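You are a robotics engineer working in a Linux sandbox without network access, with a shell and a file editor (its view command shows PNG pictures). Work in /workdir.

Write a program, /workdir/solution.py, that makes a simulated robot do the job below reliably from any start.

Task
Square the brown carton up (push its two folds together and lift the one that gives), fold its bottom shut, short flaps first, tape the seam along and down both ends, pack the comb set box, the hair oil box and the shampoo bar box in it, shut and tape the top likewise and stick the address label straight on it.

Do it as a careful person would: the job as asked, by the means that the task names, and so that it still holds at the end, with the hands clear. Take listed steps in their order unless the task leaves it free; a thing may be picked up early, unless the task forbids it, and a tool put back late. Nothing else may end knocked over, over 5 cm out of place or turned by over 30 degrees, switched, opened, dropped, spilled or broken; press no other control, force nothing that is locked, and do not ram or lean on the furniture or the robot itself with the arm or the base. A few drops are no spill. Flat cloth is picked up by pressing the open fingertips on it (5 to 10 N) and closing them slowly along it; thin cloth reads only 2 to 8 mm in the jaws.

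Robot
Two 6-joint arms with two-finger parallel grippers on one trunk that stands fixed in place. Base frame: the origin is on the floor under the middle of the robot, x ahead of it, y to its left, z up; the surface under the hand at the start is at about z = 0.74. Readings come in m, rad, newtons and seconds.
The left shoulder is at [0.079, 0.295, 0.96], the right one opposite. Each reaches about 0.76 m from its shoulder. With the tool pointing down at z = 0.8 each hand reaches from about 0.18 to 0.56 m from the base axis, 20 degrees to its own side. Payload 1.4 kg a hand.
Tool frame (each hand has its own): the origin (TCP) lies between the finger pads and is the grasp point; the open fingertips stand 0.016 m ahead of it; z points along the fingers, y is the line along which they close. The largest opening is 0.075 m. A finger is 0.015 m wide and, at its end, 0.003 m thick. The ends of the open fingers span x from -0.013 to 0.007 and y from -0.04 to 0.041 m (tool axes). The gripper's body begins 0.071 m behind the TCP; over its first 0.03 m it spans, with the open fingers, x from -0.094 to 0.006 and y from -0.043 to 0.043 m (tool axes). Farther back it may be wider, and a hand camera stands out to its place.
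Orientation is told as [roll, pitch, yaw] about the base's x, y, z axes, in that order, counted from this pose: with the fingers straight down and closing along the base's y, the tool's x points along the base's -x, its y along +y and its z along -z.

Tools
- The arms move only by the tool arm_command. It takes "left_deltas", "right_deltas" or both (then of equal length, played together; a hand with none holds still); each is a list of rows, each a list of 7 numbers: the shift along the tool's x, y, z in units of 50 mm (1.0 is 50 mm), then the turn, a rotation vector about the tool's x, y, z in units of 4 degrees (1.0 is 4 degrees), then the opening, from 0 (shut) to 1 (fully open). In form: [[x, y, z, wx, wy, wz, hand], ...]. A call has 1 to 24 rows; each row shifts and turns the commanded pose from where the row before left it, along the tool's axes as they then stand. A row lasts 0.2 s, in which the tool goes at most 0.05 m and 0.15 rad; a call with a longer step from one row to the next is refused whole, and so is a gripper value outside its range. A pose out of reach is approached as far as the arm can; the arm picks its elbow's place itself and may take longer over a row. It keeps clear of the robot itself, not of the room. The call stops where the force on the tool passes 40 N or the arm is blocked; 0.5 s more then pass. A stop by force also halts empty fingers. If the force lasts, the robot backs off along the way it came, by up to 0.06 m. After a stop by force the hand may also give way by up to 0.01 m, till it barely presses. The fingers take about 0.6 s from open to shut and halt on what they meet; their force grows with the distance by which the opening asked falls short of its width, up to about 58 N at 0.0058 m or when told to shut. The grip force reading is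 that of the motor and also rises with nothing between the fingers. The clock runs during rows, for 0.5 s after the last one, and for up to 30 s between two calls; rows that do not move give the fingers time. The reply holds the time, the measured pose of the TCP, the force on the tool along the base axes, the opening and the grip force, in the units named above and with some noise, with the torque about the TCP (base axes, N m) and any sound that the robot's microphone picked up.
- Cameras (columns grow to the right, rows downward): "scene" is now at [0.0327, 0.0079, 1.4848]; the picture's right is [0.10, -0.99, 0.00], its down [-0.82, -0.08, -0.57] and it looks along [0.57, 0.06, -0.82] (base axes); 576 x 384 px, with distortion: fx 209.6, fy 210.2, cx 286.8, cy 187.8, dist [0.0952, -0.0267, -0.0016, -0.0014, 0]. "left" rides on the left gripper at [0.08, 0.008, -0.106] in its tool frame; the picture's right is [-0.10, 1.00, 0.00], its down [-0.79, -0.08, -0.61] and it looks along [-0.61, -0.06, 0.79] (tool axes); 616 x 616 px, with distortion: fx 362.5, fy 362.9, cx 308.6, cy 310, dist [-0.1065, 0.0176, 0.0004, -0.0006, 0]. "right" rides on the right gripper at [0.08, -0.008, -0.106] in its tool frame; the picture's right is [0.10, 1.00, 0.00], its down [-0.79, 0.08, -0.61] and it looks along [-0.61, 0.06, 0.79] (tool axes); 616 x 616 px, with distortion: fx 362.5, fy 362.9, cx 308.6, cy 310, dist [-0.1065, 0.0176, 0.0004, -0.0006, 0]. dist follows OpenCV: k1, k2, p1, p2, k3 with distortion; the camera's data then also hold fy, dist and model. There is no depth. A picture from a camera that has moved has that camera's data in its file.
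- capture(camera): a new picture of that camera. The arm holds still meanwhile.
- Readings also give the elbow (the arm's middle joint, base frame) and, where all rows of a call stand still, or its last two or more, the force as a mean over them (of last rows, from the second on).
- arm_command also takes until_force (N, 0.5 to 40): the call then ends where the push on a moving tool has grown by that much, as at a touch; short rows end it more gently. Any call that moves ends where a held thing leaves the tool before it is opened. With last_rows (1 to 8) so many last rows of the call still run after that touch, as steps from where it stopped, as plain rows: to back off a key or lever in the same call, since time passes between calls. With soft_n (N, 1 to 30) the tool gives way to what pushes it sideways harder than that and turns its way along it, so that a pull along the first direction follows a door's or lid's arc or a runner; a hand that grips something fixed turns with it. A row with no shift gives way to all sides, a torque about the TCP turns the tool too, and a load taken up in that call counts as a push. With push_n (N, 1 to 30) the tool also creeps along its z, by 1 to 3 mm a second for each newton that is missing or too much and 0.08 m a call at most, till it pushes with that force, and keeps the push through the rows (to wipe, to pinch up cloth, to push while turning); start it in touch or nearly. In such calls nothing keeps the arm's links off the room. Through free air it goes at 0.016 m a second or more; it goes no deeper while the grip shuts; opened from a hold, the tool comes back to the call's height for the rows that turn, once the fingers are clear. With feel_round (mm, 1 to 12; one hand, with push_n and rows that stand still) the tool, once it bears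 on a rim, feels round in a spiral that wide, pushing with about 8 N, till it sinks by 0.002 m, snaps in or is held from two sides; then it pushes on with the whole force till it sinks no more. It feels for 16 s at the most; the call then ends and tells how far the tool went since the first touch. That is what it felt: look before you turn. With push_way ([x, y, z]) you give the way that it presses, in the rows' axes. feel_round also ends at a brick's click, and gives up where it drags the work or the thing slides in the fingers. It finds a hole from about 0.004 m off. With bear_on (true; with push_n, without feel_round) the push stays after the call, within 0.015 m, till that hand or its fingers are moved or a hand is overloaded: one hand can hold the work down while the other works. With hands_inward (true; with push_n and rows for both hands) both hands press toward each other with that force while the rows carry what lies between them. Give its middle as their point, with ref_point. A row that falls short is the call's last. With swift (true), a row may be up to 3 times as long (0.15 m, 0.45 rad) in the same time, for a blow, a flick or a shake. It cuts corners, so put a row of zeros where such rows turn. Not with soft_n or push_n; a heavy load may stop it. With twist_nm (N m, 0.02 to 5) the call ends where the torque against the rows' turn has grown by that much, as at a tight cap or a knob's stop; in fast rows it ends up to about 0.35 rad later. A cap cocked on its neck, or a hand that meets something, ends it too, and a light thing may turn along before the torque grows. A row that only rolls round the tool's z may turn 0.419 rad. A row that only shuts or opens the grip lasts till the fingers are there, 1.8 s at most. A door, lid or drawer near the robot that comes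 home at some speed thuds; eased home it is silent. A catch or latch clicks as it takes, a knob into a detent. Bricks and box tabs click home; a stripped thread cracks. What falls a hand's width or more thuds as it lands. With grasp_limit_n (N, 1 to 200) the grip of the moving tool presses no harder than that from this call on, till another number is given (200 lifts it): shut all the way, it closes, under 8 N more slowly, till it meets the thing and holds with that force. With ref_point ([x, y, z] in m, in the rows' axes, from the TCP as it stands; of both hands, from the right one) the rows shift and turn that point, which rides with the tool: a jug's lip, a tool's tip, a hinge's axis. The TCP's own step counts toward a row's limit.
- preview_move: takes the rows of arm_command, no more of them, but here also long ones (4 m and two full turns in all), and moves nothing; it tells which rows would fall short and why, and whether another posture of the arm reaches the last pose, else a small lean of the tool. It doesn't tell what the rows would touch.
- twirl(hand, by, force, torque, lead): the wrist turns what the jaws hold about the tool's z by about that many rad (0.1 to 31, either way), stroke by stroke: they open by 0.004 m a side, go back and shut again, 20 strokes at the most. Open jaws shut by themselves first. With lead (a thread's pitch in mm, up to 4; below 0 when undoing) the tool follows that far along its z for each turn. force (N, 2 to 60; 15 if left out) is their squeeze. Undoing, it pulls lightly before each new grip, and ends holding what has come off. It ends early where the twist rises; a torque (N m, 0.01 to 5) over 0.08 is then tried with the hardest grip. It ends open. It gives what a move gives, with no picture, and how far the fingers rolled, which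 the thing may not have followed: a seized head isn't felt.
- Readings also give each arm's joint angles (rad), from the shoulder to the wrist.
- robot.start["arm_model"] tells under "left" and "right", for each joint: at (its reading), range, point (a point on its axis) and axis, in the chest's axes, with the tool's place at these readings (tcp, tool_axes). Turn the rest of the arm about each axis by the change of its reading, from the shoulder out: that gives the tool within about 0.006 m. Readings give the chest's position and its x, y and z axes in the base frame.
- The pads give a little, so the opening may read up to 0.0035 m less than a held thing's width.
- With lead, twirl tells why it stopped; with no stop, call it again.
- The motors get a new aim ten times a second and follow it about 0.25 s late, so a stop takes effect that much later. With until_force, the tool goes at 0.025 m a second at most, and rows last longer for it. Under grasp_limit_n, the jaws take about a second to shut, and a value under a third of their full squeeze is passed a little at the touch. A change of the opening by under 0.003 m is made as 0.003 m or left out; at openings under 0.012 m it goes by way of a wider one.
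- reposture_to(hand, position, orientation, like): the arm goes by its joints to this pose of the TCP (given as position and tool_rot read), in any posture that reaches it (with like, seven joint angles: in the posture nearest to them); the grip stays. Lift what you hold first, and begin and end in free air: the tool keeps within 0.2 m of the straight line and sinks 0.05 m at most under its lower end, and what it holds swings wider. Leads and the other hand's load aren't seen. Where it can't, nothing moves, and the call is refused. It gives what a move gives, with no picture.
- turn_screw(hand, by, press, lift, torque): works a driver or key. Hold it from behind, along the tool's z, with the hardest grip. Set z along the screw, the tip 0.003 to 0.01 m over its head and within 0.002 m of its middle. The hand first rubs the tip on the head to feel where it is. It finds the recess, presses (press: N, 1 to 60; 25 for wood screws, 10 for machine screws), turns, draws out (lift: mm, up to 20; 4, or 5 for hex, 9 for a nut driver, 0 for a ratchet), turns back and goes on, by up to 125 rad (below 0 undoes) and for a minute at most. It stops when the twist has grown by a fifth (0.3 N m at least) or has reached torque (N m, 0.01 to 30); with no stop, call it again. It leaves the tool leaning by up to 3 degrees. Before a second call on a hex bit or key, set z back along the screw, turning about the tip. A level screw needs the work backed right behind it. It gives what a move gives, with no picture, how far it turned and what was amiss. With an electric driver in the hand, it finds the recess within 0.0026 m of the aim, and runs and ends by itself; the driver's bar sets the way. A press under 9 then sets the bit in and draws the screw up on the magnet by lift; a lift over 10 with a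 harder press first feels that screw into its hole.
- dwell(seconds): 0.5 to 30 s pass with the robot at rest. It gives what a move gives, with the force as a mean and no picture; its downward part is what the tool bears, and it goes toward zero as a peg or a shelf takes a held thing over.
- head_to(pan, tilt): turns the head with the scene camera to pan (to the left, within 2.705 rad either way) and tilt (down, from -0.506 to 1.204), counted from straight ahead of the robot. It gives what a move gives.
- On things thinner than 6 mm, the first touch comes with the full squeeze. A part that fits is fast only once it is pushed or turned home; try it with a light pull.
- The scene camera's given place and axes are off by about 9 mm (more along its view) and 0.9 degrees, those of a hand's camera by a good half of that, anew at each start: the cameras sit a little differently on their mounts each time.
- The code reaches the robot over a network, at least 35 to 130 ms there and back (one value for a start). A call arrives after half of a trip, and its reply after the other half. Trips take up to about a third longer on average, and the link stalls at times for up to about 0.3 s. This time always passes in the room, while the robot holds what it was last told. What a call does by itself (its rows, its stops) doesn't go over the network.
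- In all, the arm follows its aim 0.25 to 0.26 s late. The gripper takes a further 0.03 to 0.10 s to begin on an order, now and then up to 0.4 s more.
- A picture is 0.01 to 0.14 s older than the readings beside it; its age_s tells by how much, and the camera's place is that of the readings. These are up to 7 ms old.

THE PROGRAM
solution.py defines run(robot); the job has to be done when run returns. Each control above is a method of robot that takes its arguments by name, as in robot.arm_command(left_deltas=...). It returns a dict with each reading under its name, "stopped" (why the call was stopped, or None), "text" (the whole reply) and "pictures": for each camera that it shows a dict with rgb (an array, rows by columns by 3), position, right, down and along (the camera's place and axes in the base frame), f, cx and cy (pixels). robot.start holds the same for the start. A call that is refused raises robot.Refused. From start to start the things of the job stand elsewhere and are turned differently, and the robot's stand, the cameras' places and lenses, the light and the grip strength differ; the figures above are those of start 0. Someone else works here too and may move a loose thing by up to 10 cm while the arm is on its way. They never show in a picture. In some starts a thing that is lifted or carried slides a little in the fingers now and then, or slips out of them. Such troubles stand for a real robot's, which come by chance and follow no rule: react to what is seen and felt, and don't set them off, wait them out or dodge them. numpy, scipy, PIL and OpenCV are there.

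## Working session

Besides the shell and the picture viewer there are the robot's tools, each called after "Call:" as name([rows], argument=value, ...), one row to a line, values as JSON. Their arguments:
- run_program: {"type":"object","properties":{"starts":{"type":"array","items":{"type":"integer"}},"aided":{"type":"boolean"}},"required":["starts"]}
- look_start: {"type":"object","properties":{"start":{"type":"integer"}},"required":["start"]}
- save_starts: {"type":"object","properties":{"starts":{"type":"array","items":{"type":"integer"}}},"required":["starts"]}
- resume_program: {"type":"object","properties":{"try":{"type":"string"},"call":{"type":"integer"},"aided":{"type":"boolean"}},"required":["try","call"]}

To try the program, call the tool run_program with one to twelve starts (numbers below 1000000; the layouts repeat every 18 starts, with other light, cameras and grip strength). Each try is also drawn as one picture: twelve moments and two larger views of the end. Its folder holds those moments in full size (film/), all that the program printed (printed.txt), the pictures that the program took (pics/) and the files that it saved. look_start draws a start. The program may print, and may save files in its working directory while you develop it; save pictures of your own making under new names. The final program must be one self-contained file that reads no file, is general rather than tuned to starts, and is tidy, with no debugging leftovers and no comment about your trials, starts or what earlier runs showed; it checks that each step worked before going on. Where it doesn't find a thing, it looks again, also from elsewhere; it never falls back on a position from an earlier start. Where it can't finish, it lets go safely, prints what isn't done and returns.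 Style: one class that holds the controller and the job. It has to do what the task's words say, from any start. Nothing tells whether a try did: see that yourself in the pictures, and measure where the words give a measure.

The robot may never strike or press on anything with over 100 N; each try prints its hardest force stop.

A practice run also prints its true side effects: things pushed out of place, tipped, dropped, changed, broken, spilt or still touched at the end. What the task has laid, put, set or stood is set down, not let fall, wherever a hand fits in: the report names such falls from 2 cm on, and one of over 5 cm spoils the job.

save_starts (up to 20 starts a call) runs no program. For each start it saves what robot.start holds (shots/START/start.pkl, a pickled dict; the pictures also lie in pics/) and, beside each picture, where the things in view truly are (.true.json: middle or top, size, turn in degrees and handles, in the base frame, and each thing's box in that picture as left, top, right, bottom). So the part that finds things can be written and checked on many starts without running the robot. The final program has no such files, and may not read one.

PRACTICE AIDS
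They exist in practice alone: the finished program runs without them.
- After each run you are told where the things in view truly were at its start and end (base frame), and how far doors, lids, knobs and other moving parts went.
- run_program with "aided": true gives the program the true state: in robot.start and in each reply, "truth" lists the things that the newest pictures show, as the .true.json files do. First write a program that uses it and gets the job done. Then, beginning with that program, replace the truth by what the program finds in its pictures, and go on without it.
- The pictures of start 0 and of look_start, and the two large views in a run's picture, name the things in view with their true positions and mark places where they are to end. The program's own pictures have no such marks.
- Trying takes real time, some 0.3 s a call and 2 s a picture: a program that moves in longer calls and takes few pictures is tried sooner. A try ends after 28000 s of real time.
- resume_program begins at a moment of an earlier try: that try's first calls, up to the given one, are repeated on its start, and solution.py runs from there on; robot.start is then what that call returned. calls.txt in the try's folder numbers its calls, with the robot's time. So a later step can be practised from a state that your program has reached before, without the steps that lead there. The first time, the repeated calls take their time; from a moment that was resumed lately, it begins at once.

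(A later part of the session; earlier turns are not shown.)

```bash
cd /workdir; cat src/00_head.py src/10_motion.py src/15_travel.py
```

```text
"""Square up, fold, tape, pack and label a brown carton with two arms.

The robot first calibrates its arms and cameras against each other. It knows each thing as a set of boxes, whose
outline it fits to the pictures. Every step is rehearsed on that model, to choose where and how it can be done.
"""
import contextlib
import copy
import functools
import itertools

import cv2
import numpy as np
from scipy.ndimage import binary_dilation, binary_fill_holes
from scipy.sparse import coo_matrix
from scipy.sparse.csgraph import connected_components
from scipy.spatial.transform import Rotation

X, Y, Z = np.eye(3)
CORNERS = np.array(list(itertools.product((-0.5, 0.5), repeat=3)))
TABLE = 0.74
MAP, CELL = ((-0.15, 1.0), (-0.85, 0.85)), 0.004

# The robot.
HANDS = ("left", "right")
CAMERAS = HANDS + ("scene",)
SIDE = {"left": 1.0, "right": -1.0}
TOOL_DOWN = np.diag([-1.0, 1.0, -1.0])
FULL_OPENING = 0.075
TIP = np.array([-0.002, 0.0, 0.016])
JOINT_LOW = np.array([-2.583, -1.536, 0.035, -1.536, 0.035, -2.059])
JOINT_HIGH = np.array([3.019, 2.059, 3.054, 1.536, 3.107, 2.059])
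JOINT_FLEX = np.array([0, 0.0012, 0, 0.0075, 0.016, 0.016])
JOINT_STIFFNESS = np.array([80.0, 80.0, 80.0, 10.0, 10.0, 10.0])
JOINT_FRICTION = np.array([0.004, 0.010, 0.010, 0.007, 0.007, 0.006])
TRUNK = ((-.07, 0, .43), (.46, .86, .866))

# Balls (x, y, z, radius) that fill the arm: a finger, from its pad; the hand, in the tool's frame; the wrist motor.
FINGER_BALLS = np.array([(-.002, .003, .011, .005), (-.008, .007, -.008, .008), (-.030, .007, -.016, .007),
                         (-.006, .011, -.032, .012), (-.055, .012, -.038, .011), (-.005, .014, -.058, .015),
                         (-.045, .014, -.060, .016), (-.080, .014, -.060, .016)])
HAND_BALLS = np.array([(-.062, 0, -.104, .038), (-.026, 0, -.104, .038), (-.044, 0, -.125, .036),
                       (-.044, 0, -.170, .034), (.035, 0, -.122, .012), (.083, 0, -.118, .021)])
WRIST_BALLS = np.array([(.045, 0, .031), (.080, 0, .033), (.050, .045, .032)])

# How far the true robot may differ from its readings: joint offsets, arm base, camera shift and camera turn.
ARM_SPREAD = [0.01, 0.012, 0.015, 0.04, 0.03, 0.04] + [0.015] * 3 + [0.004, 0.004, 0.008] + [0.006] * 3
ERROR_SPREAD = np.array(ARM_SPREAD * 2 + [0.007, 0.007, 0.012] + [0.01] * 3)

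# Joint angles (degrees, the same for both arms) that show the table from all sides, high above the things on it.
REST = (0, -17, 103, 79, 90, 0)
SURVEY = ((12, -36, 154, 27, 67, 59), (-13, -39, 124, 66, 40, 66), (14, 2, 118, 36, 86, 109),
          (30, -13, 88, 72, 75, 79), (23, 24, 95, 54, 87, 64), (42, -8, 117, 60, 106, 30),
          (25, 25, 88, 62, 88, 1), (39, -6, 146, -12, 101, -86), (6, 11, 108, 44, 76, -60),
          (22, 25, 87, 64, 89, -87), (17, 13, 86, 51, 77, -90), (20, -24, 97, 72, 95, -67))

# Places of the left wrist (the right one's are mirrored) from which the hands watch the work.
LOOKOUTS = ((0.22, 0.32, 1.2), (0.33, 0.22, 1.27), (0.30, 0.36, 1.12))

# Colours as (log red/green, log blue/green), counted from the table's.
COLOURS = {"table": [(0, 0)], "grey": [(-.05, .17)], "brown": [(.165, -.16)], "pink": [(.2, .21)],
           "orange": [(.29, -.42), (.37, -.7), (.42, -1.0)], "yellow": [(.12, -.55), (.19, -.9), (.26, -1.3)],
           "teal": [(-.35, .15), (-.8, .17)], "red": [(.7, .05), (1.1, .03)]}
LOOKS = {"carton": ("brown",), "comb set box": ("teal",), "hair oil box": ("orange",), "shampoo bar box": ("pink",),
         "label": ("white",), "gun": ("red", "pink")}

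# The things. The carton's length lies along its seam; its flaps count near, left, far, right.
LENGTH, WIDTH, HEIGHT, FLAP, BOARD = 0.240, 0.170, 0.101, 0.0845, 0.004
ANGLES = {"corner": 6, "near": 7, "left": 8, "far": 9, "right": 10}
BOXES = {"comb set box": (.048, .150, .026), "hair oil box": (.042, .125, .040), "shampoo bar box": (.054, .078, .032)}
LABEL = (.114, .076, .001)
FEEDER = ((.026, 0, -.0378), (.118, .120, .0745))
HUB, ROLLER, HANDLE = np.array([(.039, .009, .0555), (.142, -.053, .029), (-.085, -.018, .0325)])
GUN_BALLS = np.array([(x, y, z, .013) for x, y in ((.142, -.053), (.125, -.03)) for z in (.012, .042)]
                     + [(.038 + .03 * np.cos(a), .008 + .03 * np.sin(a), .027, .028) for a in np.arange(6) * np.pi / 3]
                     + [(x, -.018, .029, .016) for x in (-.05, -.08, -.11, -.14)])
ON_TABLE = np.array([.01, .01, 0, 0, 0, 5])
LEAFLET = (.420, .285, 18)
GUN_WEIGHT, GUN_CENTRE = 4.2, np.array([.03, -.005, .027])

# The job. A crease springs back to a part of the angle at which it was held; boxes go to the far wall (1), the near
# wall (-1) or between the two; the fingertips reach so deep below a box's top.
SPRING, CLAMP = 0.675, 5.0
WALL = {"comb set box": 1, "hair oil box": -1, "shampoo bar box": 0}
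DEPTH = {"comb set box": 0.017, "hair oil box": 0.017, "shampoo bar box": 0.012}
MOST_STRAIN, TRIES = 8.0, 5
STATIONS = {"squaring": (0.47, -0.04, 0), "upside down": (0.42, -0.06, 12),
            "taping": (0.415, -0.075, 48), "turning": (0.41, -0.05, 5), "packing": (0.42, -0.04, 5),
            "upright": (0.44, -0.11, 13), "gun": (0.47, -0.42, 66)}
CHANGING = ("aim", "opening", "push", "load", "carried", "working_point", "held", "grasp", "things", "stance", "touched")


def unit(v):
    v = np.asarray(v, float)
    return v / np.linalg.norm(v)


def rot(axis, degrees):
    return cv2.Rodrigues(unit(axis) * np.radians(degrees))[0]


def pose(position=(0, 0, 0), rotation=np.eye(3)):
    frame = np.eye(4)
    frame[:3, :3] = rotation
    frame[:3, 3] = position
    return frame


def on_table(x, y, yaw):
    return pose((x, y, TABLE), rot(Z, yaw))


def yaw_of(frame):
    return np.degrees(np.arctan2(frame[1, 0], frame[0, 0]))


def wrapped(degrees, period=360):
    return (degrees + period / 2) % period - period / 2


def inverse(frame):
    return pose(-frame[:3, :3].T @ frame[:3, 3], frame[:3, :3].T)


def apply(frame, points):
    return np.asarray(points, float) @ frame[:3, :3].T + frame[:3, 3]


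def shifted(frame, shift):
    return pose(frame[:3, 3] + np.asarray(shift, float), frame[:3, :3])


def turn_between(a, b):
    """Rotation vector, in the axes of frame a, that turns it into frame b."""
    return Rotation.from_matrix(a[:3, :3].T @ b[:3, :3]).as_rotvec()


def blend(a, b, t):
    return pose(a[:3, 3] + t * (b[:3, 3] - a[:3, 3]), a[:3, :3] @ cv2.Rodrigues(turn_between(a, b) * t)[0])


def tool_axes(fingers, camera_side):
    """Tool rotation with z along `fingers` and x (the camera's side) towards `camera_side`."""
    z = unit(fingers)
    x = unit(np.asarray(camera_side, float) - z * np.dot(z, camera_side))
    return np.column_stack([x, np.cross(z, x), z])


def down(yaw=0.0, lean=0.0):
    """Fingers down, turned by yaw, their tips leaning away from the camera's side by lean (degrees)."""
    return rot(Z, yaw) @ rot(Y, -lean) @ TOOL_DOWN


def tip_at(point, rotation):
    """Tool pose that puts the fingertips at a point."""
    return pose(np.asarray(point, float) - rotation @ TIP, rotation)


def touch(frame, point, rotation, force=(0, 0, 0), finger=0):
    """Waypoint with the fingertips at a point of a frame, exerting a force; finger ±1 means one open finger's tip."""
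    return frame @ tip_at(point, rotation) @ pose(-0.0385 * finger * Y), frame[:3, :3] @ force


def solids(boxes):
    """Frames and sizes of a list of boxes, as two arrays."""
    return np.array([b[0] for b in boxes]).reshape(-1, 4, 4), np.array([b[1] for b in boxes], float).reshape(-1, 3)


def distances(points, frames, sizes):
    """Distance of each point from each box (negative inside)."""
    beyond = np.abs(np.einsum("mji,nmj->nmi", frames[:, :3, :3], points[:, None] - frames[:, :3, 3])) - sizes / 2
    return np.linalg.norm(np.maximum(beyond, 0), axis=2) + np.minimum(beyond.max(axis=2), 0)


def first_hit(origin, lines, frames, sizes):
    """How far each line runs from its origin before it meets one of the boxes."""
    start = np.einsum("mji,...mj->...mi", frames[:, :3, :3], origin[..., None, :] - frames[:, :3, 3])
    along = (lines @ frames[:, :3, :3]).transpose(1, 0, 2) + 1e-12
    a, b = (-sizes / 2 - start) / along, (sizes / 2 - start) / along
    enter, leave = np.minimum(a, b).max(2), np.maximum(a, b).min(2)
    return np.where((enter <= leave) & (enter > 0), enter, np.inf).min(1, initial=np.inf)


def edge_points(sizes, step):
    """Points along the edges of boxes: the box of each, its place in that box and the edge's direction."""
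    found = []
    for index, size in enumerate(sizes):
        for axis in np.flatnonzero(size > 0.008):
            count = int(size[axis] / step) + 1
            grid = [(np.arange(count) + 0.5) / count - 0.5 if i == axis else (-0.5, 0.5) for i in range(3)]
            found += [(index, *(size * p), axis) for p in itertools.product(*grid)]
    found = np.array(found)
    return found[:, 0].astype(int), found[:, 1:4], np.eye(3)[found[:, 4].astype(int)]


def placed(frames, points):
    """Each point moved by its own frame."""
    return np.einsum("nij,nj->ni", frames[:, :3, :3], points) + frames[:, :3, 3]


def newton_step(residuals, x, nudge=1e-4):
    """One Gauss-Newton step towards the least squares of a function."""
    here = residuals(x)
    slopes = np.column_stack([(residuals(x + nudge * e) - here) / nudge for e in np.eye(len(x))])
    return -np.linalg.solve(slopes.T @ slopes, slopes.T @ here)


def minimise(cost, start, low, high, enough=-np.inf, finest=0.03):
    """Pattern search within bounds; cost(x, best) may give up as soon as it is past the best so far."""
    chance, x, best, stride = np.random.default_rng(0), start, cost(start, np.inf), 0.32
    while stride > finest and best > enough:
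        before, axes = best, np.eye(len(x))
        for way in np.vstack([axes, -axes, chance.normal(size=(2 * len(x), len(x))) / 2]):
            trial = np.clip(x + stride * (high - low) * way, low, high)
            value = cost(trial, best) if best > enough and np.any(trial != x) else best
            if value < best:
                x, best = trial, value
        if before - best < 0.02 * abs(before) + 0.01:
            stride /= 2
    return x, best


class Failed(Exception):
    """A step of the job could not be done."""


class CartonPacker:
    def __init__(self, robot):
        self.robot = robot
        self.state = robot.start
        self.chest = np.array(self.state["chest position"], float)
        self.command = {h: self.reading(h) for h in HANDS}
        self.aim = dict(self.command)
        self.opening = {h: self.width(h) for h in HANDS}
        self.push = {h: np.zeros(3) for h in HANDS}
        self.drag = {h: np.zeros(6) for h in HANDS}
        self.errors = self.split_errors(np.zeros(len(ERROR_SPREAD)))
        self.mount = {h: inverse(self.command[h]) @ self.given_frame(self.state["pictures"][h]) for h in HANDS}
        self.table_colour = {}
        self.working_point = {h: TIP for h in HANDS}
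        self.load = {h: (0.0, TIP) for h in HANDS}
        self.carried = {h: np.zeros((0, 4)) for h in HANDS}
        self.things = {}
        self.colours = dict(LOOKS)
        self.fixtures = {}
        self.table_corner = None
        self.stance = "lying"
        self.held = {h: None for h in HANDS}
        self.grasp = {h: np.eye(4) for h in HANDS}
        self.gun_home = None
        self.sounds = ""
        self.spot = None
        self.creased = set()
        self.leeway, self.astray = 0.012, set()
        self.touched = ()
        self.rehearsing = False
        self.strains, self.tolerated = {}, np.inf

    # ------------------------------------------------------------------ kinematics

    def reading(self, hand):
        turn = Rotation.from_euler("xyz", self.state[hand + "_tool_rot"]).as_matrix()
        return pose(self.state[hand + "_position"], turn @ TOOL_DOWN)

    def force(self, hand):
        return np.array(self.state[hand + "_contact_force"], float)

    def width(self, hand):
        return self.state[hand + "_gripper_width"]

    def links(self, hand, q):
        """Tool pose for joint angles, with a point and the axis of every joint."""
        side = SIDE[hand]
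        offsets = ((0.06, 0.3 * side, 0), (0.02, 0, 0), (0, 0, 0.264), (-0.06, 0, 0.245), (0, 0, -0.074), (0, 0, 0))
        local_axes = (-side * Z, Y, Y, Y, side * X, side * Z)
        point, turn, points, axes = self.chest, np.eye(3), [], []
        for offset, axis, angle in zip(offsets, local_axes, q - (0, 0, 0, np.pi, np.pi / 2, 0)):
            point = point + turn @ offset
            points.append(point)
            axes.append(turn @ axis)
            turn = turn @ cv2.Rodrigues(axis * angle)[0]
        turn = turn @ TOOL_DOWN
        return pose(point + turn @ (0.044, 0, 0.1663), turn), np.array(points), np.array(axes)

    def joints_for(self, hand, frame):
        """Joint angles for a tool pose and their least distance from a limit (negative: out of reach)."""
        side = SIDE[hand]
        wrist = apply(frame, (-0.044, 0, -0.1663)) - self.chest - (0.06, 0.3 * side, 0)
        azimuth = np.arctan2(wrist[1], wrist[0])
        c, s = np.cos(azimuth), np.sin(azimuth)
        m = np.array([[c, s, 0], [-s, c, 0], [0, 0, 1]]) @ frame[:3, :3] @ TOOL_DOWN
        pitch = np.pi + np.arctan2(m[0, 2], m[2, 2])
        if pitch > 1.7 * np.pi:
            pitch -= 2 * np.pi
        sway = -np.arcsin(np.clip(m[1, 2], -1, 1))
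        roll = np.arctan2(m[1, 0], m[1, 1])
        out = np.hypot(wrist[0], wrist[1]) - 0.02 - 0.074 * np.sin(pitch)
        up = wrist[2] - 0.074 * np.cos(pitch)
        upper, fore = 0.264, np.hypot(0.245, 0.06)
        cosine = (out ** 2 + up ** 2 - upper ** 2 - fore ** 2) / (2 * upper * fore)
        bend = np.arccos(np.clip(cosine, -1, 1))
        shoulder = np.arctan2(out, up) - np.arctan2(fore * np.sin(bend), upper + fore * np.cos(bend))
        elbow = bend + np.arctan2(0.06, 0.245)
        q = np.array([-side * azimuth, shoulder, elbow, pitch - shoulder - elbow, np.pi / 2 + side * sway, side * roll])
        margin = min(np.min(q - JOINT_LOW), np.min(JOINT_HIGH - q), 4 * (0.985 - cosine))
        return q, margin

    def torques(self, hand, q, *loads):
        """Joint torques from forces, each given with its point of attack in the tool's frame."""
        frame, points, axes = self.links(hand, q)
        return np.sum(axes * sum(np.cross(apply(frame, at) - points, force) for force, at in loads), axis=1)

    def sag(self, hand, q):
        """How far the weight of the hand and its load bends each joint beyond its reading."""
        weight, centre = self.load[hand]
        return JOINT_FLEX * self.torques(hand, q, (-11.0 * Z, (-0.04, 0, -0.13)), (-weight * Z, centre))

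    def true_pose(self, hand, q, errors=None):
        errors = self.errors[hand] if errors is None else errors
        return shifted(self.links(hand, q + errors[:6] + self.sag(hand, q))[0], errors[6:9])

    def motor_angles(self, hand, frame):
        """Joint readings at which the tool truly has this pose."""
        q = self.joints_for(hand, shifted(frame, -self.errors[hand][6:9]))[0]
        return q - self.errors[hand][:6] - self.sag(hand, q)

    def tool(self, hand):
        return self.true_pose(hand, self.joints_for(hand, self.reading(hand))[0])

    def reach(self, hand, frames):
        """The least margin to the joints' limits over these tool poses."""
        worst = np.inf
        for frame in frames:
            q, margin = self.joints_for(hand, shifted(frame, -self.errors[hand][6:9]))
            q = q - self.errors[hand][:6]
            worst = min(worst, margin, np.min(q - JOINT_LOW), np.min(JOINT_HIGH - q))
        return worst

    def balls(self, hand, frame, opening, loaded=True):
        """Centres and radii of balls that fill an arm, from the fingertips to the upper arm."""
        q = self.joints_for(hand, frame)[0]
        _, points, axes = self.links(hand, q)
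        finger = FINGER_BALLS + (0, max(opening, BOXES.get(self.held[hand], (0,))[0]) / 2, 0, 0)
        on_tool = np.vstack([finger, finger * (1, -1, 1, 1), HAND_BALLS] + [self.carried[hand]] * loaded)
        shoulder, elbow, fore, wrist = points[1:5]
        motor = wrist + np.outer(WRIST_BALLS[:, 0], SIDE[hand] * axes[4]) + np.outer(WRIST_BALLS[:, 1], unit(fore - wrist))
        arm = np.vstack([np.linspace(fore, elbow, 6), np.linspace(elbow, shoulder, 6)[1:4]])
        radii = np.r_[on_tool[:, 3], WRIST_BALLS[:, 2], .042, .032, .03, .032, .04, .045, .04, .04, .04]
        return np.vstack([apply(frame, on_tool[:, :3]), motor, arm]), radii

    def body_gap(self, hand, frame, arm):
        """Spare room between an arm's balls and the trunk, the head's column and the arm's own foot.

        The robot also minds that room itself, at the pose that it takes itself to have.
        """
        def gap(centres, radii):
            trunk = distances(centres, *solids([(pose(TRUNK[0]), TRUNK[1])]))[:, 0]
            column = np.hypot(centres[:, 0] + 0.04, centres[:, 1]) - 0.025
            from_foot = centres - (0.06, 0.3 * SIDE[hand], 0.965)
            foot = np.linalg.norm(np.c_[from_foot[:, :2], np.maximum(from_foot[:, 2], 0)], axis=1) - 0.055
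            return np.min((np.minimum.reduce([trunk, column, foot]) - radii)[:-8])

        if gap(*arm) > 0.06:
            return gap(*arm) - self.leeway
        return min(gap(*arm), gap(*self.balls(hand, self.commanded(hand, frame), self.opening[hand], False)) - self.leeway)

    @staticmethod
    def gap_between(one, other):
        return np.min(np.linalg.norm(one[0][:, None] - other[0], axis=2) - one[1][:, None] - other[1])

    # ------------------------------------------------------------------ motion

    def call(self, name, **arguments):
        if self.rehearsing:
            return self.state
        reply = getattr(self.robot, name)(**arguments)
        self.sounds += "".join(line for line in reply["text"].splitlines() if line.startswith("heard"))
        if "time_s" in reply:
            self.state = reply
        return reply

    def check(self, condition, complaint):
        if not (condition or self.rehearsing):
            raise Failed(complaint)

    def wait(self, seconds):
        self.call("dwell", seconds=seconds)

    def grip(self, hand, opening, force=200):
        """Work the fingers alone, and wait till they are there."""
        self.opening[hand] = opening
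        self.call("arm_command", **{hand + "_deltas": [[0] * 6 + [opening / FULL_OPENING]]}, grasp_limit_n=force)

    def both(self, path, speed=1.0):
        """Move both hands, each along the path that a function gives for its side."""
        self.move(path(SIDE["left"]), path(SIDE["right"]), speed)

    def move(self, left=None, right=None, speed=1.0):
        """Lead the hands through waypoints.

        A waypoint is a tool pose, an opening (m), a force for the fingertips to exert (N), or a tuple of these.
        """
        paths = {h: p if isinstance(p, list) else [p] for h, p in zip(HANDS, (left, right)) if p is not None}
        rows = {h: [] for h in paths}
        at = {h: (self.opening[h], self.push[h], self.aim[h]) for h in paths}
        for i in range(max(map(len, paths.values()))):
            goals, count = {h: list(at[h]) for h in paths}, 1
            for h, path in paths.items():
                entry = path[min(i, len(path) - 1)]
                for part in entry if isinstance(entry, tuple) else (entry,):
                    goals[h][np.ndim(part)] = part
                size = max(np.linalg.norm(goals[h][2][:3, 3] - at[h][2][:3, 3]) / 0.035,
                           np.linalg.norm(turn_between(at[h][2], goals[h][2])) / 0.11)
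                size += np.linalg.norm(goals[h][1] - at[h][1]) / 6
                count = max(count, int(np.ceil(size / (2.5 if self.rehearsing else speed) - 1e-6)))
            for h in paths:
                for t in np.arange(1, count + 1) / count:
                    rows[h].append((goals[h][0], at[h][1] + t * (goals[h][1] - at[h][1]), blend(at[h][2], goals[h][2], t)))
            at = goals
        (self.judge if self.rehearsing else self.play)(rows)

    def play(self, rows):
        """Send rows of (opening, force, pose)."""
        for first in range(0, len(next(iter(rows.values()))), 24):
            deltas = {}
            for h, listed in rows.items():
                deltas[h + "_deltas"] = []
                before = self.motor_angles(h, self.aim[h])
                for self.opening[h], self.push[h], self.aim[h] in listed[first:first + 24]:
                    q = self.motor_angles(h, self.aim[h])
                    self.drag[h] = np.clip(self.drag[h] + 2 * (q - before), -JOINT_FRICTION, JOINT_FRICTION)
                    deltas[h + "_deltas"].append(self.row(h, q))
                    before = q
            reply = self.call("arm_command", **deltas)
            if reply["stopped"] or "out of reach" in reply["text"]:
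                for h in HANDS if reply["stopped"] else rows:
                    self.command[h], self.aim[h] = self.reading(h), self.tool(h)
                    self.drag[h], self.push[h] = np.zeros(6), np.zeros(3)
                self.astray = set() if reply["stopped"] else self.astray | set(rows)
                self.leeway += 0.003 * ("would meet" in reply["text"])
                raise Failed(f"the arms were stopped ({reply['stopped'] or 'out of reach'})")

    def pushing(self, hand, q):
        """The joint angles to command, for the soft joints to bear the load and exert the force at these."""
        weight, centre = self.load[hand]
        return q + self.torques(hand, q, (self.push[hand], self.working_point[hand]), (weight * Z, centre)) / JOINT_STIFFNESS

    def row(self, hand, q):
        """The row that commands these joint readings, with allowance for friction and for the force to exert."""
        q = self.pushing(hand, q) + self.drag[hand]
        frame = self.links(hand, np.clip(q, JOINT_LOW + 0.002, JOINT_HIGH - 0.002))[0]
        shift = apply(inverse(self.command[hand]), frame[:3, 3])
        turn = turn_between(self.command[hand], frame)
        part = 1 / max(1.0, np.linalg.norm(shift) / 0.049, np.linalg.norm(turn) / 0.148)
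        self.command[hand] = blend(self.command[hand], frame, part)
        opening = np.clip(self.opening[hand] / FULL_OPENING, 0, 1)
        return [float(v) for v in (*(part * shift / 0.05), *(part * np.degrees(turn) / 4), opening)]

    def commanded(self, hand, frame):
        """The pose that the robot takes itself to be told, for the tool to have this one."""
        return self.links(hand, self.pushing(hand, self.motor_angles(hand, frame)))[0]

    def follow(self, hand, path, slack, complaint, speed=1.0):
        """Lead a hand through waypoints, as long as it keeps up with them."""
        for waypoint in path:
            self.move(**{hand: waypoint}, speed=speed)
            self.check(np.linalg.norm(self.miss(hand)) < slack, complaint)

    def miss(self, hand):
        """Where the working point is, counted from where it is meant to be."""
        return apply(self.tool(hand), self.working_point[hand]) - apply(self.aim[hand], self.working_point[hand])

    def settle(self, *hands, tolerance=0.0012):
        """In free air, take up what the joints' friction has left of the last motion."""
        for _ in range(4):
            off = [h for h in hands if np.linalg.norm(self.miss(h)) > tolerance]
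            if self.rehearsing or not off:
                return
            deltas = {}
            for h in off:
                wanted = self.motor_angles(h, self.aim[h])
                lag = wanted - self.joints_for(h, self.reading(h))[0]
                self.drag[h] = np.clip(self.drag[h] + lag, -JOINT_FRICTION - 0.03, JOINT_FRICTION + 0.03)
                deltas[h + "_deltas"] = [self.row(h, wanted)]
            self.call("arm_command", **deltas)


    # ------------------------------------------------------------------ ways through free air

    def by_joints(self, hand, start, end):
        """Tool poses on the way that turns every joint evenly, from one set of angles to another."""
        count = int(np.abs(start - end).max() / 0.095) + 1
        return (self.true_pose(hand, start + (end - start) * t) for t in np.arange(1, count + 1) / count)

    def way(self, hand, goal, opening):
        """Joint angles that lead to a goal clear of everything known, or None. A tree of ways grows from each end."""
        other, boxes, ends = HANDS[hand == "left"], self.surroundings(), (self.aim[hand], goal)
        other = self.balls(other, self.aim[other], self.opening[other])

        def gaps(frame):
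            centres, radii = self.balls(hand, frame, opening)
            return np.r_[self.gap_between((centres, radii), other) - self.leeway, self.body_gap(hand, frame, (centres, radii)),
                         np.min(distances(centres, *boxes) - radii[:, None], axis=0)]

        def clear(frame):
            needed = [gap + 0.1 * max(0.02, np.linalg.norm(frame[:3, 3] - end[:3, 3])) - 0.005 for gap, end in zip(tight, ends)]
            return np.all(gaps(frame) > np.minimum(np.minimum(*needed), 0.022))

        def free(start, end):
            return all(map(clear, self.by_joints(hand, start, end)))

        tight, chance = [gaps(end) for end in ends], np.random.default_rng(0)
        trees = [[[self.motor_angles(hand, end)]] for end in ends]
        for i in range(2500):
            branch = trees[i % 2][chance.integers(len(trees[i % 2]))]
            if i:
                stride = chance.choice((0.04, 0.1, 0.25))
                frame = self.true_pose(hand, branch[-1] + chance.normal(size=6) * stride * chance.integers(2))
                frame = shifted(frame, (chance.normal(size=3) + 0.7 * Z) * stride / 4)
                q = self.motor_angles(hand, frame)
                if self.reach(hand, [frame]) < 0.04 or not free(branch[-1], q):
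                    continue
                branch = branch + [q]
                trees[i % 2].append(branch)
            facing = min(trees[1 - i % 2], key=lambda b: np.linalg.norm(b[-1] - branch[-1]))
            if free(branch[-1], facing[-1]):
                stops = (branch + facing[::-1])[::-1 if i % 2 else 1]
                for k in range(len(stops) - 2, 0, -1):
                    if free(stops[k - 1], stops[k + 1]):
                        del stops[k]
                return stops
        return None

    def travel(self, hand, goal, opening=None):
        """Go to a pose through free air, with a short halt at each bend of the way."""
        opening = self.opening[hand] if opening is None else opening
        if self.rehearsing:
            return self.judge({hand: [(opening, 0 * Z, goal)]})
        for tries_left in range(0 if self.held[hand] else 2, -1, -1):
            narrow = min(opening, self.opening[hand])
            stops = self.way(hand, goal, narrow)
            self.check(stops, f"the {hand} arm finds no free way")
            legs = [list(self.by_joints(hand, start, end)) for start, end in zip(stops, stops[1:])]
            path = [frame for leg in legs for frame in leg + leg[-1:]][:-2]
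            try:
                return self.move(**{hand: [(frame, narrow, 0 * Z) for frame in path] + [(goal, opening, 0 * Z)]}, speed=1.25)
            except Failed:
                if not tries_left:
                    raise

    def regain_command(self, hand):
        """A pose out of reach leaves the robot with a command that is not known; tell it the present one outright."""
        frame = self.command[hand]
        with contextlib.suppress(self.robot.Refused):
            self.call("reposture_to", hand=hand, position=frame[:3, 3].tolist(), like=self.state[hand + "_joint angles"],
                      orientation=Rotation.from_matrix(frame[:3, :3] @ TOOL_DOWN).as_euler("xyz").tolist())
            self.astray.discard(hand)
```

```bash
cd /workdir; cat src/25_things.py src/30_survey.py src/35_look.py src/38_plan.py
```

```text
    # ------------------------------------------------------------------ things

    # A thing's state is its position, its roll, pitch and yaw; the carton's goes on with the angle of its corners
    # and those of its four upper flaps. The carton's frame lies on the table, under the middle of what it rests on.

    @staticmethod
    def frame_of(state):
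        return pose(state[:3], rot(Z, state[5]) @ rot(Y, state[4]) @ rot(X, state[3]))

    def place(self, name):
        return self.frame_of(self.things[name])

    def put(self, name, frame):
        """Note a thing's new place."""
        angles = Rotation.from_matrix(frame[:3, :3]).as_euler("xyz", degrees=True)
        self.things[name] = np.r_[frame[:3, 3], angles, self.things[name][6:]]

    def bend(self, **angles):
        """Note new angles of the carton's corners and flaps."""
        self.things["carton"] = self.things["carton"].copy()
        for name, angle in angles.items():
            self.things["carton"][ANGLES[name]] = angle

    def angle(self, name):
        return self.things["carton"][ANGLES[name]]

    def rim(self, frame=None):
        """The frame in the middle of the standing carton's upper rim."""
        frame = self.place("carton") if frame is None else frame
        return frame @ pose((HEIGHT + (0.0025 if self.stance == "upright" else FLAP + 0.001)) * Z)

    def carton_parts(self, corner, flaps):
        across = WIDTH * (rot(Z, corner) @ -Y)
        corners = [sx * across / 2 + sy * LENGTH / 2 * Y for sx, sy in ((-1, -1), (-1, 1), (1, 1), (1, -1), (-1, -1))]
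        middle = {"lying": pose((0, across[1] / 2, BOARD + across[0] / 2), rot(Y, -90)),
                  "upside down": pose((HEIGHT / 2 + 0.0015 + FLAP) * Z), "upright": pose((HEIGHT / 2 + 0.003) * Z)}[self.stance]
        parts = []
        for i, (a, b) in enumerate(zip(corners, corners[1:])):
            span, along = np.linalg.norm(b - a), unit(b - a)
            inward = np.cross(along, Z)
            wall = middle @ pose((a + b - inward * BOARD) / 2, np.column_stack([inward, along, Z]))
            hinge = HEIGHT / 2 + (0.0015, -0.0025)[i % 2]
            parts.append((wall, (0.003, span + BOARD, 2 * hinge)))
            parts.append((wall @ pose(hinge * Z, rot(Y, flaps[i])) @ pose(FLAP / 2 * Z), (0.003, span - BOARD, FLAP)))
            if self.stance != "upright":
                parts.append((wall @ pose(-(hinge + FLAP / 2) * Z), (0.003, span - BOARD, FLAP)))
        return parts

    def parts(self, name, state=None, whole=False):
        """The boxes of a thing that have its colour; with `whole`, the others too."""
        state = self.things[name] if state is None else state
        if name == "carton":
            parts = self.carton_parts(state[6], state[7:])
        elif name == "gun":
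            across, thick = (.106, .054) if whole else (.0725, .001)
            parts = [(pose(HUB - thick / 2 * Z, rot(Z, a)), (across, across / 5, thick)) for a in np.arange(8) * 22.5]
            parts += [(pose(HANDLE), (.128, .019, .03))] + [(pose((.12, -.04, .027)), (.07, .05, .054))] * whole
        elif name == "label":
            parts = [(pose(), LABEL)]
        else:
            parts = [(pose(), BOXES[name])]
        frame = self.frame_of(state)
        return [(frame @ local, size) for local, size in parts]

    def obstacles(self, *left_out):
        """The boxes of everything known that no hand holds, by name."""
        return {n: [self.fixtures[n]] if n in self.fixtures else self.parts(n, whole=True)
                for n in [*self.fixtures, *self.things] if n not in (*left_out, *self.held.values())}

    def surroundings(self, *left_out):
        return solids(sum(self.obstacles(*left_out).values(), []))

    # ------------------------------------------------------------------ seeing

    @staticmethod
    def chroma(rgb):
        light = np.log(np.maximum(rgb.astype(np.float32), 0) + 4)
        return light[..., ::2] - light[..., 1:2]

    def balance(self, views):
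        """Find each camera's cast, from where greys, the table and the carton lie among its colours."""
        casts = np.stack(np.meshgrid(np.arange(-12, 25), np.arange(-36, -3), indexing="ij"), -1).reshape(-1, 2)
        for camera in CAMERAS:
            rgb = np.vstack([cv2.blur(v["rgb"], (3, 3))[::3, ::3].reshape(-1, 3) for v in views if v["camera"] == camera])
            counts = np.histogram2d(*self.chroma(rgb[rgb[:, 1] > 45]).T, 200, [(-1.005, 0.995)] * 2)[0]
            density = np.log(cv2.GaussianBlur(counts, (0, 0), 1.5) + 1)
            spots = [casts + 100 + np.round(np.array(COLOURS[c][0]) * 100).astype(int) for c in ("grey", "table", "brown")]
            self.table_colour[camera] = casts[np.argmax(sum(density[tuple(s.T)] for s in spots))] / 100

    def share(self, view, rgb, colours):
        """How much nearer (0 to 1) pixel values are to these colours than to any other."""
        if colours == ("white",):
            if "white" not in view:
                sample = view["rgb"][::4, ::4]
                table = sample[self.share(view, sample, ("table",)) > 0.7, 1]
                view["white"] = 1.12 * np.percentile(table, 70) if len(table) > 50 else 130
            return np.minimum(self.share(view, rgb, ("grey",)), np.clip(0.5 + 1.5 * (rgb[..., 1] / view["white"] - 1), 0, 1))
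        chroma = self.chroma(rgb) - self.table_colour[view["camera"]].astype(np.float32)
        if colours == ("brown",):
            # The carton's dark inside, lit by its own walls, is more strongly coloured.
            chroma *= np.clip(rgb[..., 1:2] / np.float32(42), 0.6, 1)
        nearest = [np.inf, np.inf]
        for colour, samples in COLOURS.items():
            for u, v in samples:
                distance = np.hypot(chroma[..., 0] - u, chroma[..., 1] - v)
                nearest[colour in colours] = np.minimum(nearest[colour in colours], distance)
        return nearest[0] / (nearest[0] + nearest[1])

    def clear_of_robot(self, view):
        """Mask of the pixels that the robot does not hide."""
        if "clear" not in view:
            rim = np.vstack([np.linspace(a, b, 20) for a, b in itertools.combinations(CORNERS[1::2], 2)])
            groups = [rim * TRUNK[1] + TRUNK[0]]
            for h, (q, width) in view["arms"].items():
                centres, radii = self.balls(h, self.true_pose(h, q), width, loaded=False)
                shells = centres[:, None] + (radii[:, None, None] + 0.002) * np.vstack([CORNERS * 1.3, np.eye(3), -np.eye(3)])
                members = [range(8), range(8, 16), range(16, 20), [18, 20, 21], [19, 22, 23, 24, 25],
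                           range(25, 31), range(30, 34)]
                if view["camera"] == h:
                    del members[3]
                groups += [shells[list(m)].reshape(-1, 3) for m in members]
            view["clear"] = view["valid"].copy()
            for points in groups:
                ahead = points[apply(inverse(view["frame"]), points)[:, 2] > 0.02]
                if len(ahead) > 2:
                    cv2.fillConvexPoly(view["clear"], cv2.convexHull(self.project(view, ahead).astype(np.int32)), 0)
        return view["clear"]

    def sample(self, view, pixels):
        """Values at a grid of pixels, and which of them show something besides the robot."""
        pixels = np.clip(pixels, -9, 2000).astype(np.float32)
        rgb = cv2.remap(view["rgb"].astype(np.float32), pixels, None, cv2.INTER_LINEAR)
        return rgb, cv2.remap(self.clear_of_robot(view), pixels, None, cv2.INTER_NEAREST) > 0

    @staticmethod
    def grid(xs, ys, height):
        return np.stack(np.meshgrid(np.arange(*xs, CELL), np.arange(*ys, CELL), height, indexing="ij"), -1)[:, :, 0]

    def top_view(self, views, colours, height):
        """A map of one height: from +1 where all views show these colours to -1 where none does."""
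        grid = self.grid(*MAP, height)
        hits, seen = np.zeros((2,) + grid.shape[:2], np.float32)
        for view in views:
            rgb, clear = self.sample(view, self.project(view, grid))
            hits[clear] += self.share(view, rgb[clear], colours) > 0.5
            seen += clear
        return (2 * hits - seen) / (seen + 0.2)

    def best_match(self, evidence, template, turns):
        """Score, x, y and yaw at which a square template fits a map best."""
        best, middle = (-np.inf,), (len(template) - 1) / 2
        for yaw in turns:
            turn = cv2.getRotationMatrix2D((middle, middle), float(yaw), 1)
            score = cv2.filter2D(evidence, -1, cv2.warpAffine(template.astype(np.float32), turn, template.shape),
                                 borderType=cv2.BORDER_CONSTANT)
            i, j = np.unravel_index(score.argmax(), score.shape)
            best = max(best, (score[i, j] / np.abs(template).sum(), MAP[0][0] + i * CELL, MAP[1][0] + j * CELL, yaw))
        return best

    def search(self, name, views, turns):
        """Move a thing's state to where its footprint best covers its colour, at any of these yaws."""
        state = self.things[name] * np.r_[0, 0, 1, 1, 1, 0, np.ones(len(self.things[name]) - 6)]
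        frames, sizes = solids(self.parts(name, state))
        top = np.max(frames[:, 2, 3] + np.sum(np.abs(frames[:, 2, :3]) * sizes, 1) / 2)
        reach = (np.max(np.linalg.norm(frames[:, :2, 3], axis=1) + np.linalg.norm(sizes, axis=1) / 2) // CELL + 5) * CELL
        cells = self.grid((-reach, reach + CELL / 2), (-reach, reach + CELL / 2), 2.0)
        lines = unit((0.002, 0.002, -1)) * np.ones((cells[..., 0].size, 1))
        inside = binary_fill_holes(np.isfinite(first_hit(cells.reshape(-1, 3), lines, frames, sizes + 0.002)).reshape(cells.shape[:2]))
        template = 1.7 * inside - 0.7 * binary_dilation(inside, iterations=4)
        evidence = self.top_view(views, self.colours[name], top - 0.002)
        taken = distances(self.grid(*MAP, top).reshape(-1, 3), *self.surroundings(name, "table")).min(1, initial=1) < 0.004
        evidence[taken.reshape(evidence.shape)] = -0.3
        state[[0, 1, 5]] = self.best_match(evidence, template, turns)[1:]
        self.things[name] = state

    def outline(self, view, name, radius, colours):
        """Seek a thing's outline within so many pixels of where it is expected.

        Returns how many points of it are in sight and, for those found, their part, place, normal and pixel.
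        """
        frames, sizes = solids(self.parts(name))
        part, local, along = edge_points(sizes, 0.014 if name == "carton" else 0.008)
        origin, axes = view["frame"][:3, 3], view["frame"][:3, :3]
        points = placed(frames[part], local)
        pixels = self.project(view, points)
        tangent = self.project(view, placed(frames[part], local + 0.004 * along)) - pixels
        normals = tangent[:, ::-1] * (1, -1) / (np.linalg.norm(tangent, axis=1, keepdims=True) + 1e-9)
        covered = [np.isfinite(first_hit(origin, self.sight_lines(view, pixels + s * normals) @ axes.T, frames, sizes)) for s in (-0.3, 0.3)]
        normals[covered[1]] *= -1
        keep = np.flatnonzero((covered[0] != covered[1]) & (np.linalg.norm(tangent, axis=1) > 0.4)
                              & np.all((pixels > 0) & (pixels < view["rgb"].shape[1::-1]), axis=1))
        hidden = first_hit(origin, self.sight_lines(view, pixels[keep]) @ axes.T, *self.surroundings(name))
        keep = keep[hidden > np.linalg.norm(points[keep] - origin, axis=1) - 0.012]
        if len(keep) == 0:
            return 0, keep, local[keep], normals[keep], pixels[keep]
        offsets = np.arange(-radius - 4, radius + 4.1, 0.5)
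        rgb, clear = self.sample(view, pixels[keep, None] + offsets[:, None] * normals[keep, None])
        total = np.cumsum(np.clip(2 * self.share(view, cv2.blur(rgb, (2, 1)), colours) - 0.5, 0, 1), axis=1)
        drop = (2 * total[:, 8:-8] - total[:, :-16] - total[:, 16:]) / 8
        best = np.argmax(drop - 0.25 * (offsets[8:-8] / radius) ** 2, axis=1)
        rows = np.arange(len(keep))
        slope = np.sum((rgb[:, 2:] - rgb[:, :-2]) ** 2, axis=2)
        near = best[:, None] + 7 + np.arange(-3, 4)
        weights = slope[rows[:, None], near] ** 2 + 1e-9
        offset = np.sum(offsets[near + 1] * weights, axis=1) / weights.sum(1)
        in_sight = clear[:, 2 * radius:2 * radius + 17].all(1)
        found = clear[rows[:, None], best[:, None] + np.arange(17)].all(1) & (drop[rows, best] > 0.4)
        keep = keep[found]
        return in_sight.sum(), part[keep], local[keep], normals[keep], pixels[keep] + offset[found, None] * normals[keep]

    def fit(self, spreads, views, radii=(12, 8, 4, 3), cameras=False):
        """Fit things to their outlines; `spreads` tells for each how far each number of its state may be off.

        With `cameras`, the robot's errors are fitted too. Returns for each thing the part of its outline that was
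        found where it now belongs, and how many points that are.
        """
        prior = {n: self.things[n] for n in spreads}
        free = {n: np.flatnonzero(spreads[n]) for n in spreads}
        cuts = np.cumsum([len(f) for f in free.values()])
        x = np.r_[np.zeros(cuts[-1]), np.concatenate([self.errors[c] for c in CAMERAS]) / ERROR_SPREAD if cameras else []]

        def states(x):
            changed = {n: prior[n].copy() for n in spreads}
            for n, change in zip(spreads, np.split(x, cuts)):
                changed[n][free[n]] += change * np.array(spreads[n])[free[n]]
            return changed

        def misses(x):
            frames = {n: solids(self.parts(n, state))[0] for n, state in states(x).items()}
            errors = self.split_errors(x[cuts[-1]:]) if cameras else None
            eyes = [self.camera_frame(v, errors) if cameras else v["frame"] for v in views]
            return np.concatenate([np.sum((self.project(views[i], placed(frames[n][part], local), eyes[i]) - pixels) * normals, 1)
                                   for i, n, _, part, local, normals, pixels in sights])

        def residuals(x):
            return np.r_[misses(x) * trust / 2, x[:cuts[-1]], self.error_prior(x[cuts[-1]:]) if cameras else []]

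        for radius in radii:
            sights = [(i, n, *self.outline(v, n, radius, self.colours[n])) for i, v in enumerate(views) for n in spreads]
            for scale in (radius / 2, radius / 5):
                trust = 1 / np.sqrt(1 + (misses(x) / scale) ** 2) ** 1.5
                x = x + newton_step(residuals, x)
            self.things.update(states(x))
            if cameras:
                self.adopt_errors(x[cuts[-1]:], views)
        agree = np.abs(misses(x)) < 2
        owner = np.repeat([s[1] for s in sights], [len(s[3]) for s in sights])
        return {n: (agree[owner == n].sum() / (1 + sum(s[2] for s in sights if s[1] == n)), agree[owner == n].sum()) for n in spreads}

    # ------------------------------------------------------------------ the room

    def survey(self):
        """Look at the table from all sides, calibrate the robot on those views and find everything."""
        views = []
        for angles in (REST,) + SURVEY + (REST,):
            self.move(**{h: [(f, FULL_OPENING) for f in self.by_joints(h, self.motor_angles(h, self.aim[h]), np.radians(angles))]
                         for h in HANDS}, speed=1.25)
            views += self.looks(*(CAMERAS if angles in (REST, SURVEY[1], SURVEY[4], SURVEY[8]) else HANDS))
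        self.take_in(views)

    def take_in(self, views):
        self.balance(views)
        self.calibrate(views)
        self.things["carton"] = np.r_[0, 0, TABLE, 0, 0, 0, 2, np.zeros(4)]
        self.search("carton", views, range(-88, 90, 4))
        for name, height in [("gun", 0), ("label", 0.075)] + [(n, size[2] / 2) for n, size in BOXES.items()]:
            self.things[name] = np.array([0, 0, TABLE + height, 0, 0, 0])
            self.search(name, views, self.things["carton"][5] + np.arange(-90, 270 if name == "gun" else 90, 5))
            self.rough_fit(name, views[::3])
        spreads = {n: np.r_[ON_TABLE, np.zeros(len(state) - 6)] for n, state in self.things.items()}
        self.fit(spreads, views, (8, 4))
        self.note_feeder()
        self.seen = self.fit(spreads, views, (6, 4, 3), cameras=True)
        self.note_feeder()
        self.map_room(views)

    def note_feeder(self):
        self.fixtures["feeder"] = self.place("label") @ pose(FEEDER[0]), FEEDER[1]

    def map_room(self, views):
        """Find the table's corner by the side wall, and the things that have to be left alone."""
        cells, heading = self.grid(*MAP, TABLE), self.things["carton"][5]
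        frames, sizes = self.surroundings()
        taken = distances(cells.reshape(-1, 3), frames, sizes + (0, 0, 0.15)).min(1).reshape(cells.shape[:2]) < 0.015
        table = np.where(taken, 1, self.top_view(views, ("table",), TABLE)).astype(np.float32)
        table[(cells[..., 0] < 0.17) & (np.abs(cells[..., 1]) < 0.44)] = -0.5
        near, bins, best = np.linalg.norm(cells[..., :2], axis=2) < 0.8, np.arange(-1, 1, CELL), (-np.inf,)
        for yaw in np.arange(-25, 26) + np.round(heading):
            local = cells[near] @ rot(Z, yaw)
            sums = np.histogram2d(-local[:, 0], local[:, 1], bins, weights=table[near] - 0.1)[0].cumsum(0).cumsum(1)
            i, j = np.unravel_index(sums.argmax(), sums.shape)
            best = max(best, (sums[i, j], yaw, -bins[i + 1], bins[j + 1]))
        self.table_corner = on_table(0, 0, best[1]) @ pose((*best[2:], 0))
        self.fixtures["table"] = self.table_corner @ pose((1, -1, -0.1)), (2.02, 2, 0.2)
        self.fixtures["wall"] = self.table_corner @ pose((0, 0.1, 0)), (4, 0.2, 2)

        width, length, lean = LEAFLET
        x, y, _ = np.moveaxis(self.grid(*[(-0.26, 0.261)] * 2, 0), 2, 0)
        sheet = (x > 0) & (x < 0.07) & (np.abs(y) < width / 2)
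        template = 2.0 * sheet - ((x > -0.04) & (x < 0.07) & (np.abs(y) < width / 2 + 0.03))
        taken |= np.any(apply(inverse(self.table_corner), cells)[..., :2] * (1, -1) < (0.15, 0), axis=2)
        evidence = np.where(taken, 0, self.top_view(views, ("white",), TABLE) - table + 0.5).astype(np.float32) / 2
        self.leaflet = score, *foot = self.best_match(evidence, template, best[1] + np.arange(-30, 31, 2))
        if score > 0.2:
            self.fixtures["leaflet"] = on_table(*foot) @ pose(rotation=rot(Y, lean)) @ pose((0.04, 0, length / 2)), (0.09, width + 0.02, length)

        cloth = (self.top_view(views, ("yellow",), TABLE + 0.015) > 0).astype(np.uint8)
        for contour in cv2.findContours(cloth, cv2.RETR_EXTERNAL, cv2.CHAIN_APPROX_NONE)[0]:
            if cv2.contourArea(contour) * CELL ** 2 > 0.004:
                centre, size, yaw = cv2.minAreaRect(cells[contour[:, 0, 1], contour[:, 0, 0], :2].astype(np.float32))
                self.fixtures[f"cloth {len(self.fixtures)}"] = on_table(*centre, yaw), (*size, 0.07)

    # ------------------------------------------------------------------ keeping track of things

    def lookout(self, hand, target, post=0):
        """A pose high beside the work from which a hand's camera sees a point."""
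        wrist = np.array(LOOKOUTS[post]) * (1, SIDE[hand], 1)
        rotation = tool_axes(target - wrist + 0.07 * Z, -Z - 0.5 * X) @ rot(Y, 18)
        q = self.motor_angles(hand, pose(wrist + rotation @ (0.044, 0, 0.1663), rotation))
        return self.true_pose(hand, np.clip(q, JOINT_LOW + 0.12, JOINT_HIGH - 0.12))

    def withdraw(self, target, post=0):
        """Take the free hands away to where they look at a point."""
        for h in sorted(HANDS, key=lambda h: -self.aim[h][2, 3]):
            if not self.held[h]:
                self.travel(h, self.lookout(h, target, post), FULL_OPENING)
                if h in self.astray:
                    self.regain_command(h)

    def centre(self, name):
        return solids(self.parts(name))[0][:, :3, 3].mean(0)

    def spreads(self, name):
        """How far each number of a thing's state may be off."""
        if name in self.held.values():
            return np.array([0.006] * 3 + [4.0] * 3)
        if name != "carton":
            return ON_TABLE
        flat = self.stance == "lying"
        return np.r_[ON_TABLE, 8 if flat else 2, [0 if flat else 12] * 4]

    def rough_fit(self, name, views):
        """Shift, turn and bend a thing till it best covers its colour in the views."""
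        evidence = [(2.0 * (self.share(v, v["rgb"][::2, ::2], self.colours[name]) > 0.5) - 1) * self.clear_of_robot(v)[::2, ::2]
                    for v in views]
        start, spreads = self.things[name], self.spreads(name)
        free = np.flatnonzero(spreads)
        flap = free >= ANGLES["near"]

        def state(x):
            return start + spreads * (x @ np.eye(len(start))[free])

        def cost(x, _):
            frames, sizes = solids(self.parts(name, state(x)))
            corners = np.array([apply(f, CORNERS * s) for f, s in zip(frames, sizes)])
            covered = 0
            for view, colour in zip(views, evidence):
                mask = np.zeros(colour.shape, np.uint8)
                for pixels in self.project(view, corners):
                    cv2.fillConvexPoly(mask, cv2.convexHull(np.clip(pixels * 8, -8e4, 8e4).astype(np.int32)), 1, shift=4)
                covered += colour[mask > 0].sum()
            return np.abs(x) @ np.where(flap, 10, 3) - covered

        low, high = (np.where(flap, (limit - start[free]) / spreads[free], span) for limit, span in ((-30, -5), (110, 5)))
        self.things[name] = state(minimise(cost, np.zeros(len(free)), low, high, finest=0.015)[0])

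    def locate(self, name, views):
        """Correct a thing's state from views; returns the part of its outline that was found."""
        self.rough_fit(name, views)
        agreement, count = self.fit({name: self.spreads(name)}, views, (6, 4, 3))[name]
        return agreement * min(1, count / 25)

    def observe(self, name):
        """Look at a thing and correct its state; if it is not where it was expected, search the table for it."""
        expected, views = self.things[name], []
        for post in range(len(LOOKOUTS)):
            self.things[name] = expected
            self.withdraw(self.centre(name), post)
            if self.rehearsing:
                return
            views += self.looks(*CAMERAS)
            found = [(self.locate(name, views), self.things[name])]
            for turns in (np.arange(-32, 33, 4), np.arange(36, 325 if name == "gun" else 145, 4)):
                if found[-1][0] < 0.65:
                    self.things[name] = expected
                    self.search(name, views, expected[5] + turns)
                    found.append((self.locate(name, views) - 0.03, self.things[name]))
            agreement, self.things[name] = max(found, key=lambda f: f[0])
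            if agreement > 0.55 - 0.05 * post:
                return
        self.things[name] = expected
        raise Failed(f"the {name} is not to be found")

    def glance(self, name):
        """With the hands about to touch a thing, make sure that it still stands where it was seen."""
        if self.rehearsing:
            return
        views, before = self.looks(*CAMERAS), self.things[name]
        in_sight = sum(self.outline(v, name, 4, self.colours[name])[0] for v in views)
        agreement = self.locate(name, views)
        change = np.abs(self.things[name] - before)
        if in_sight > 25 and (agreement < 0.2 or np.hypot(*change[:2]) > 0.012 or change[5] > 8):
            raise Failed(f"the {name} has been moved")
        if name == "carton" or agreement < 0.45:
            self.things[name] = before

    # ------------------------------------------------------------------ rehearsal

    def strain(self, what, margin, comfort):
        """Count a margin that is less than comfortable: 1 where nothing is left of it."""
        self.strains[what] = max(self.strains.get(what, 0), max(0, 1 - margin / comfort) ** 2)
        if sum(self.strains.values()) > self.tolerated:
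            raise Failed("the step is too strained")

    def judge(self, rows):
        """Go through rows in thought, minding the joints' limits and the gaps around the arms."""
        for h, listed in rows.items():
            self.strain((h, "reach"), self.reach(h, [frame for _, _, frame in listed]), 0.1)
        passed = {h: [] for h in rows}
        for row in zip(*rows.values()):
            for h, (self.opening[h], self.push[h], self.aim[h]) in zip(rows, row):
                if self.push[h].any():
                    q = self.pushing(h, self.motor_angles(h, self.aim[h]))
                    self.strain((h, "reach"), min(np.min(q - JOINT_LOW), np.min(JOINT_HIGH - q)) + 0.05, 0.1)
            arms = {h: self.balls(h, self.aim[h], self.opening[h]) for h in HANDS}
            self.strain("arms", self.gap_between(*arms.values()) - self.leeway + 0.005, 0.015)
            for h in rows:
                self.strain((h, "body"), self.body_gap(h, self.aim[h], arms[h]), 0.012)
                passed[h].append(np.column_stack(arms[h]))
        for name, boxes in self.obstacles().items():
            for h in rows:
                balls = np.array(passed[h])
                if name in self.touched:
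                    balls = balls[:, -12:]
                elif name == "table":
                    balls = balls[:, np.r_[2:8, 10:22, -12:0]]
                balls = balls.reshape(-1, 4)
                self.strain((h, name), np.min(distances(balls[:, :3], *solids(boxes)) - balls[:, 3:]), 0.008)

    def sweep(self, name, *places):
        """Note that a thing passes through these places; in a rehearsal, mind what it would meet there."""
        if not self.rehearsing:
            return
        frames, sizes = solids(self.parts(name, whole=True))
        part, local, _ = edge_points(sizes, 0.03)
        local = apply(inverse(self.place(name)), placed(frames[part], local))
        points = np.vstack([apply(place, local) for place in places])
        for other, boxes in {**self.obstacles(name, "table"), "trunk": [(pose(TRUNK[0]), TRUNK[1])]}.items():
            gap = distances(points, *solids(boxes)).min()
            self.strain((name, other), min(gap, 6 * gap), 0.015)

    def stand(self, name, place):
        """Note that a thing comes to stand at a place; in a rehearsal, mind that it has room there."""
        self.put(name, place)
        self.sweep(name, place)
        if self.rehearsing:
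            self.strain((name, "table"), apply(inverse(self.table_corner), place[:3, 3])[0] - 0.07, 0.03)

    def rehearse(self, step, values, tolerated=np.inf):
        """How much a step would strain; the rehearsal is given up past what is tolerated."""
        before = {n: getattr(self, n) for n in CHANGING}
        self.__dict__.update({n: copy.copy(value) for n, value in before.items()})
        self.rehearsing, self.strains, self.tolerated = True, {}, tolerated
        with contextlib.suppress(Failed):
            step(**values)
        self.__dict__.update(before, rehearsing=False)
        return sum(self.strains.values())

    def plan(self, step, **settings):
        """The least strain of a step and the values for it; each setting is given as (preferred, lowest, highest)."""
        preferred, low, high = np.array(list(settings.values()), float).reshape(-1, 3).T

        def cost(x, best):
            fee = np.sum(((x - preferred) / (high - low)) ** 2)
            return fee + (self.rehearse(step, dict(zip(settings, x)), best - fee) if fee < best else 0)

        values = dict(zip(settings, minimise(cost, preferred, low, high, enough=0.05)[0])) if settings else {}
        return self.rehearse(step, values), values

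    def do(self, step, **settings):
        """Do a step with the values that strain least."""
        strain, values = self.plan(step, **settings)
        self.check(strain < MOST_STRAIN, "there is no room for it")
        step(**values)

    @staticmethod
    def around(x, y, yaw, span=1.0):
        """Settings for a place on the table."""
        return {name: (value, value - span * reach, value + span * reach)
                for name, value, reach in (("x", x, 0.15), ("y", y, 0.15), ("yaw", yaw, 45))}

    def station(self, step, start, **settings):
        """The least strain of a step and the carton's best place for it, sought from a place (x, y, yaw)."""
        def there(x, y, yaw, **values):
            self.sweep("carton", *[blend(self.place("carton"), on_table(x, y, yaw), t) for t in (0.5, 0.75)])
            self.stand("carton", on_table(x, y, yaw))
            step(**values)

        strain, values = self.plan(there, **self.around(*start), **settings)
        return strain, (values["x"], values["y"], values["yaw"])

    def make_room(self, step, start, **settings):
        """Slide the carton to a better place if it stands badly for a step."""
        strain = self.plan(step, **settings)[0]
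        least, place = self.station(step, start, **settings) if strain > 1 else (strain, None)
        for _ in range(3):
            if strain < max(1, least + 0.7) or np.all(np.abs(self.things["carton"][[0, 1, 5]] - place) < (0.006, 0.008, 3)):
                return
            self.slide(*place)
            self.observe("carton")
            strain = self.plan(step, **settings)[0]

    def work(self, step, start, **settings):
        self.make_room(step, start, **settings)
        self.do(step, **settings)
```

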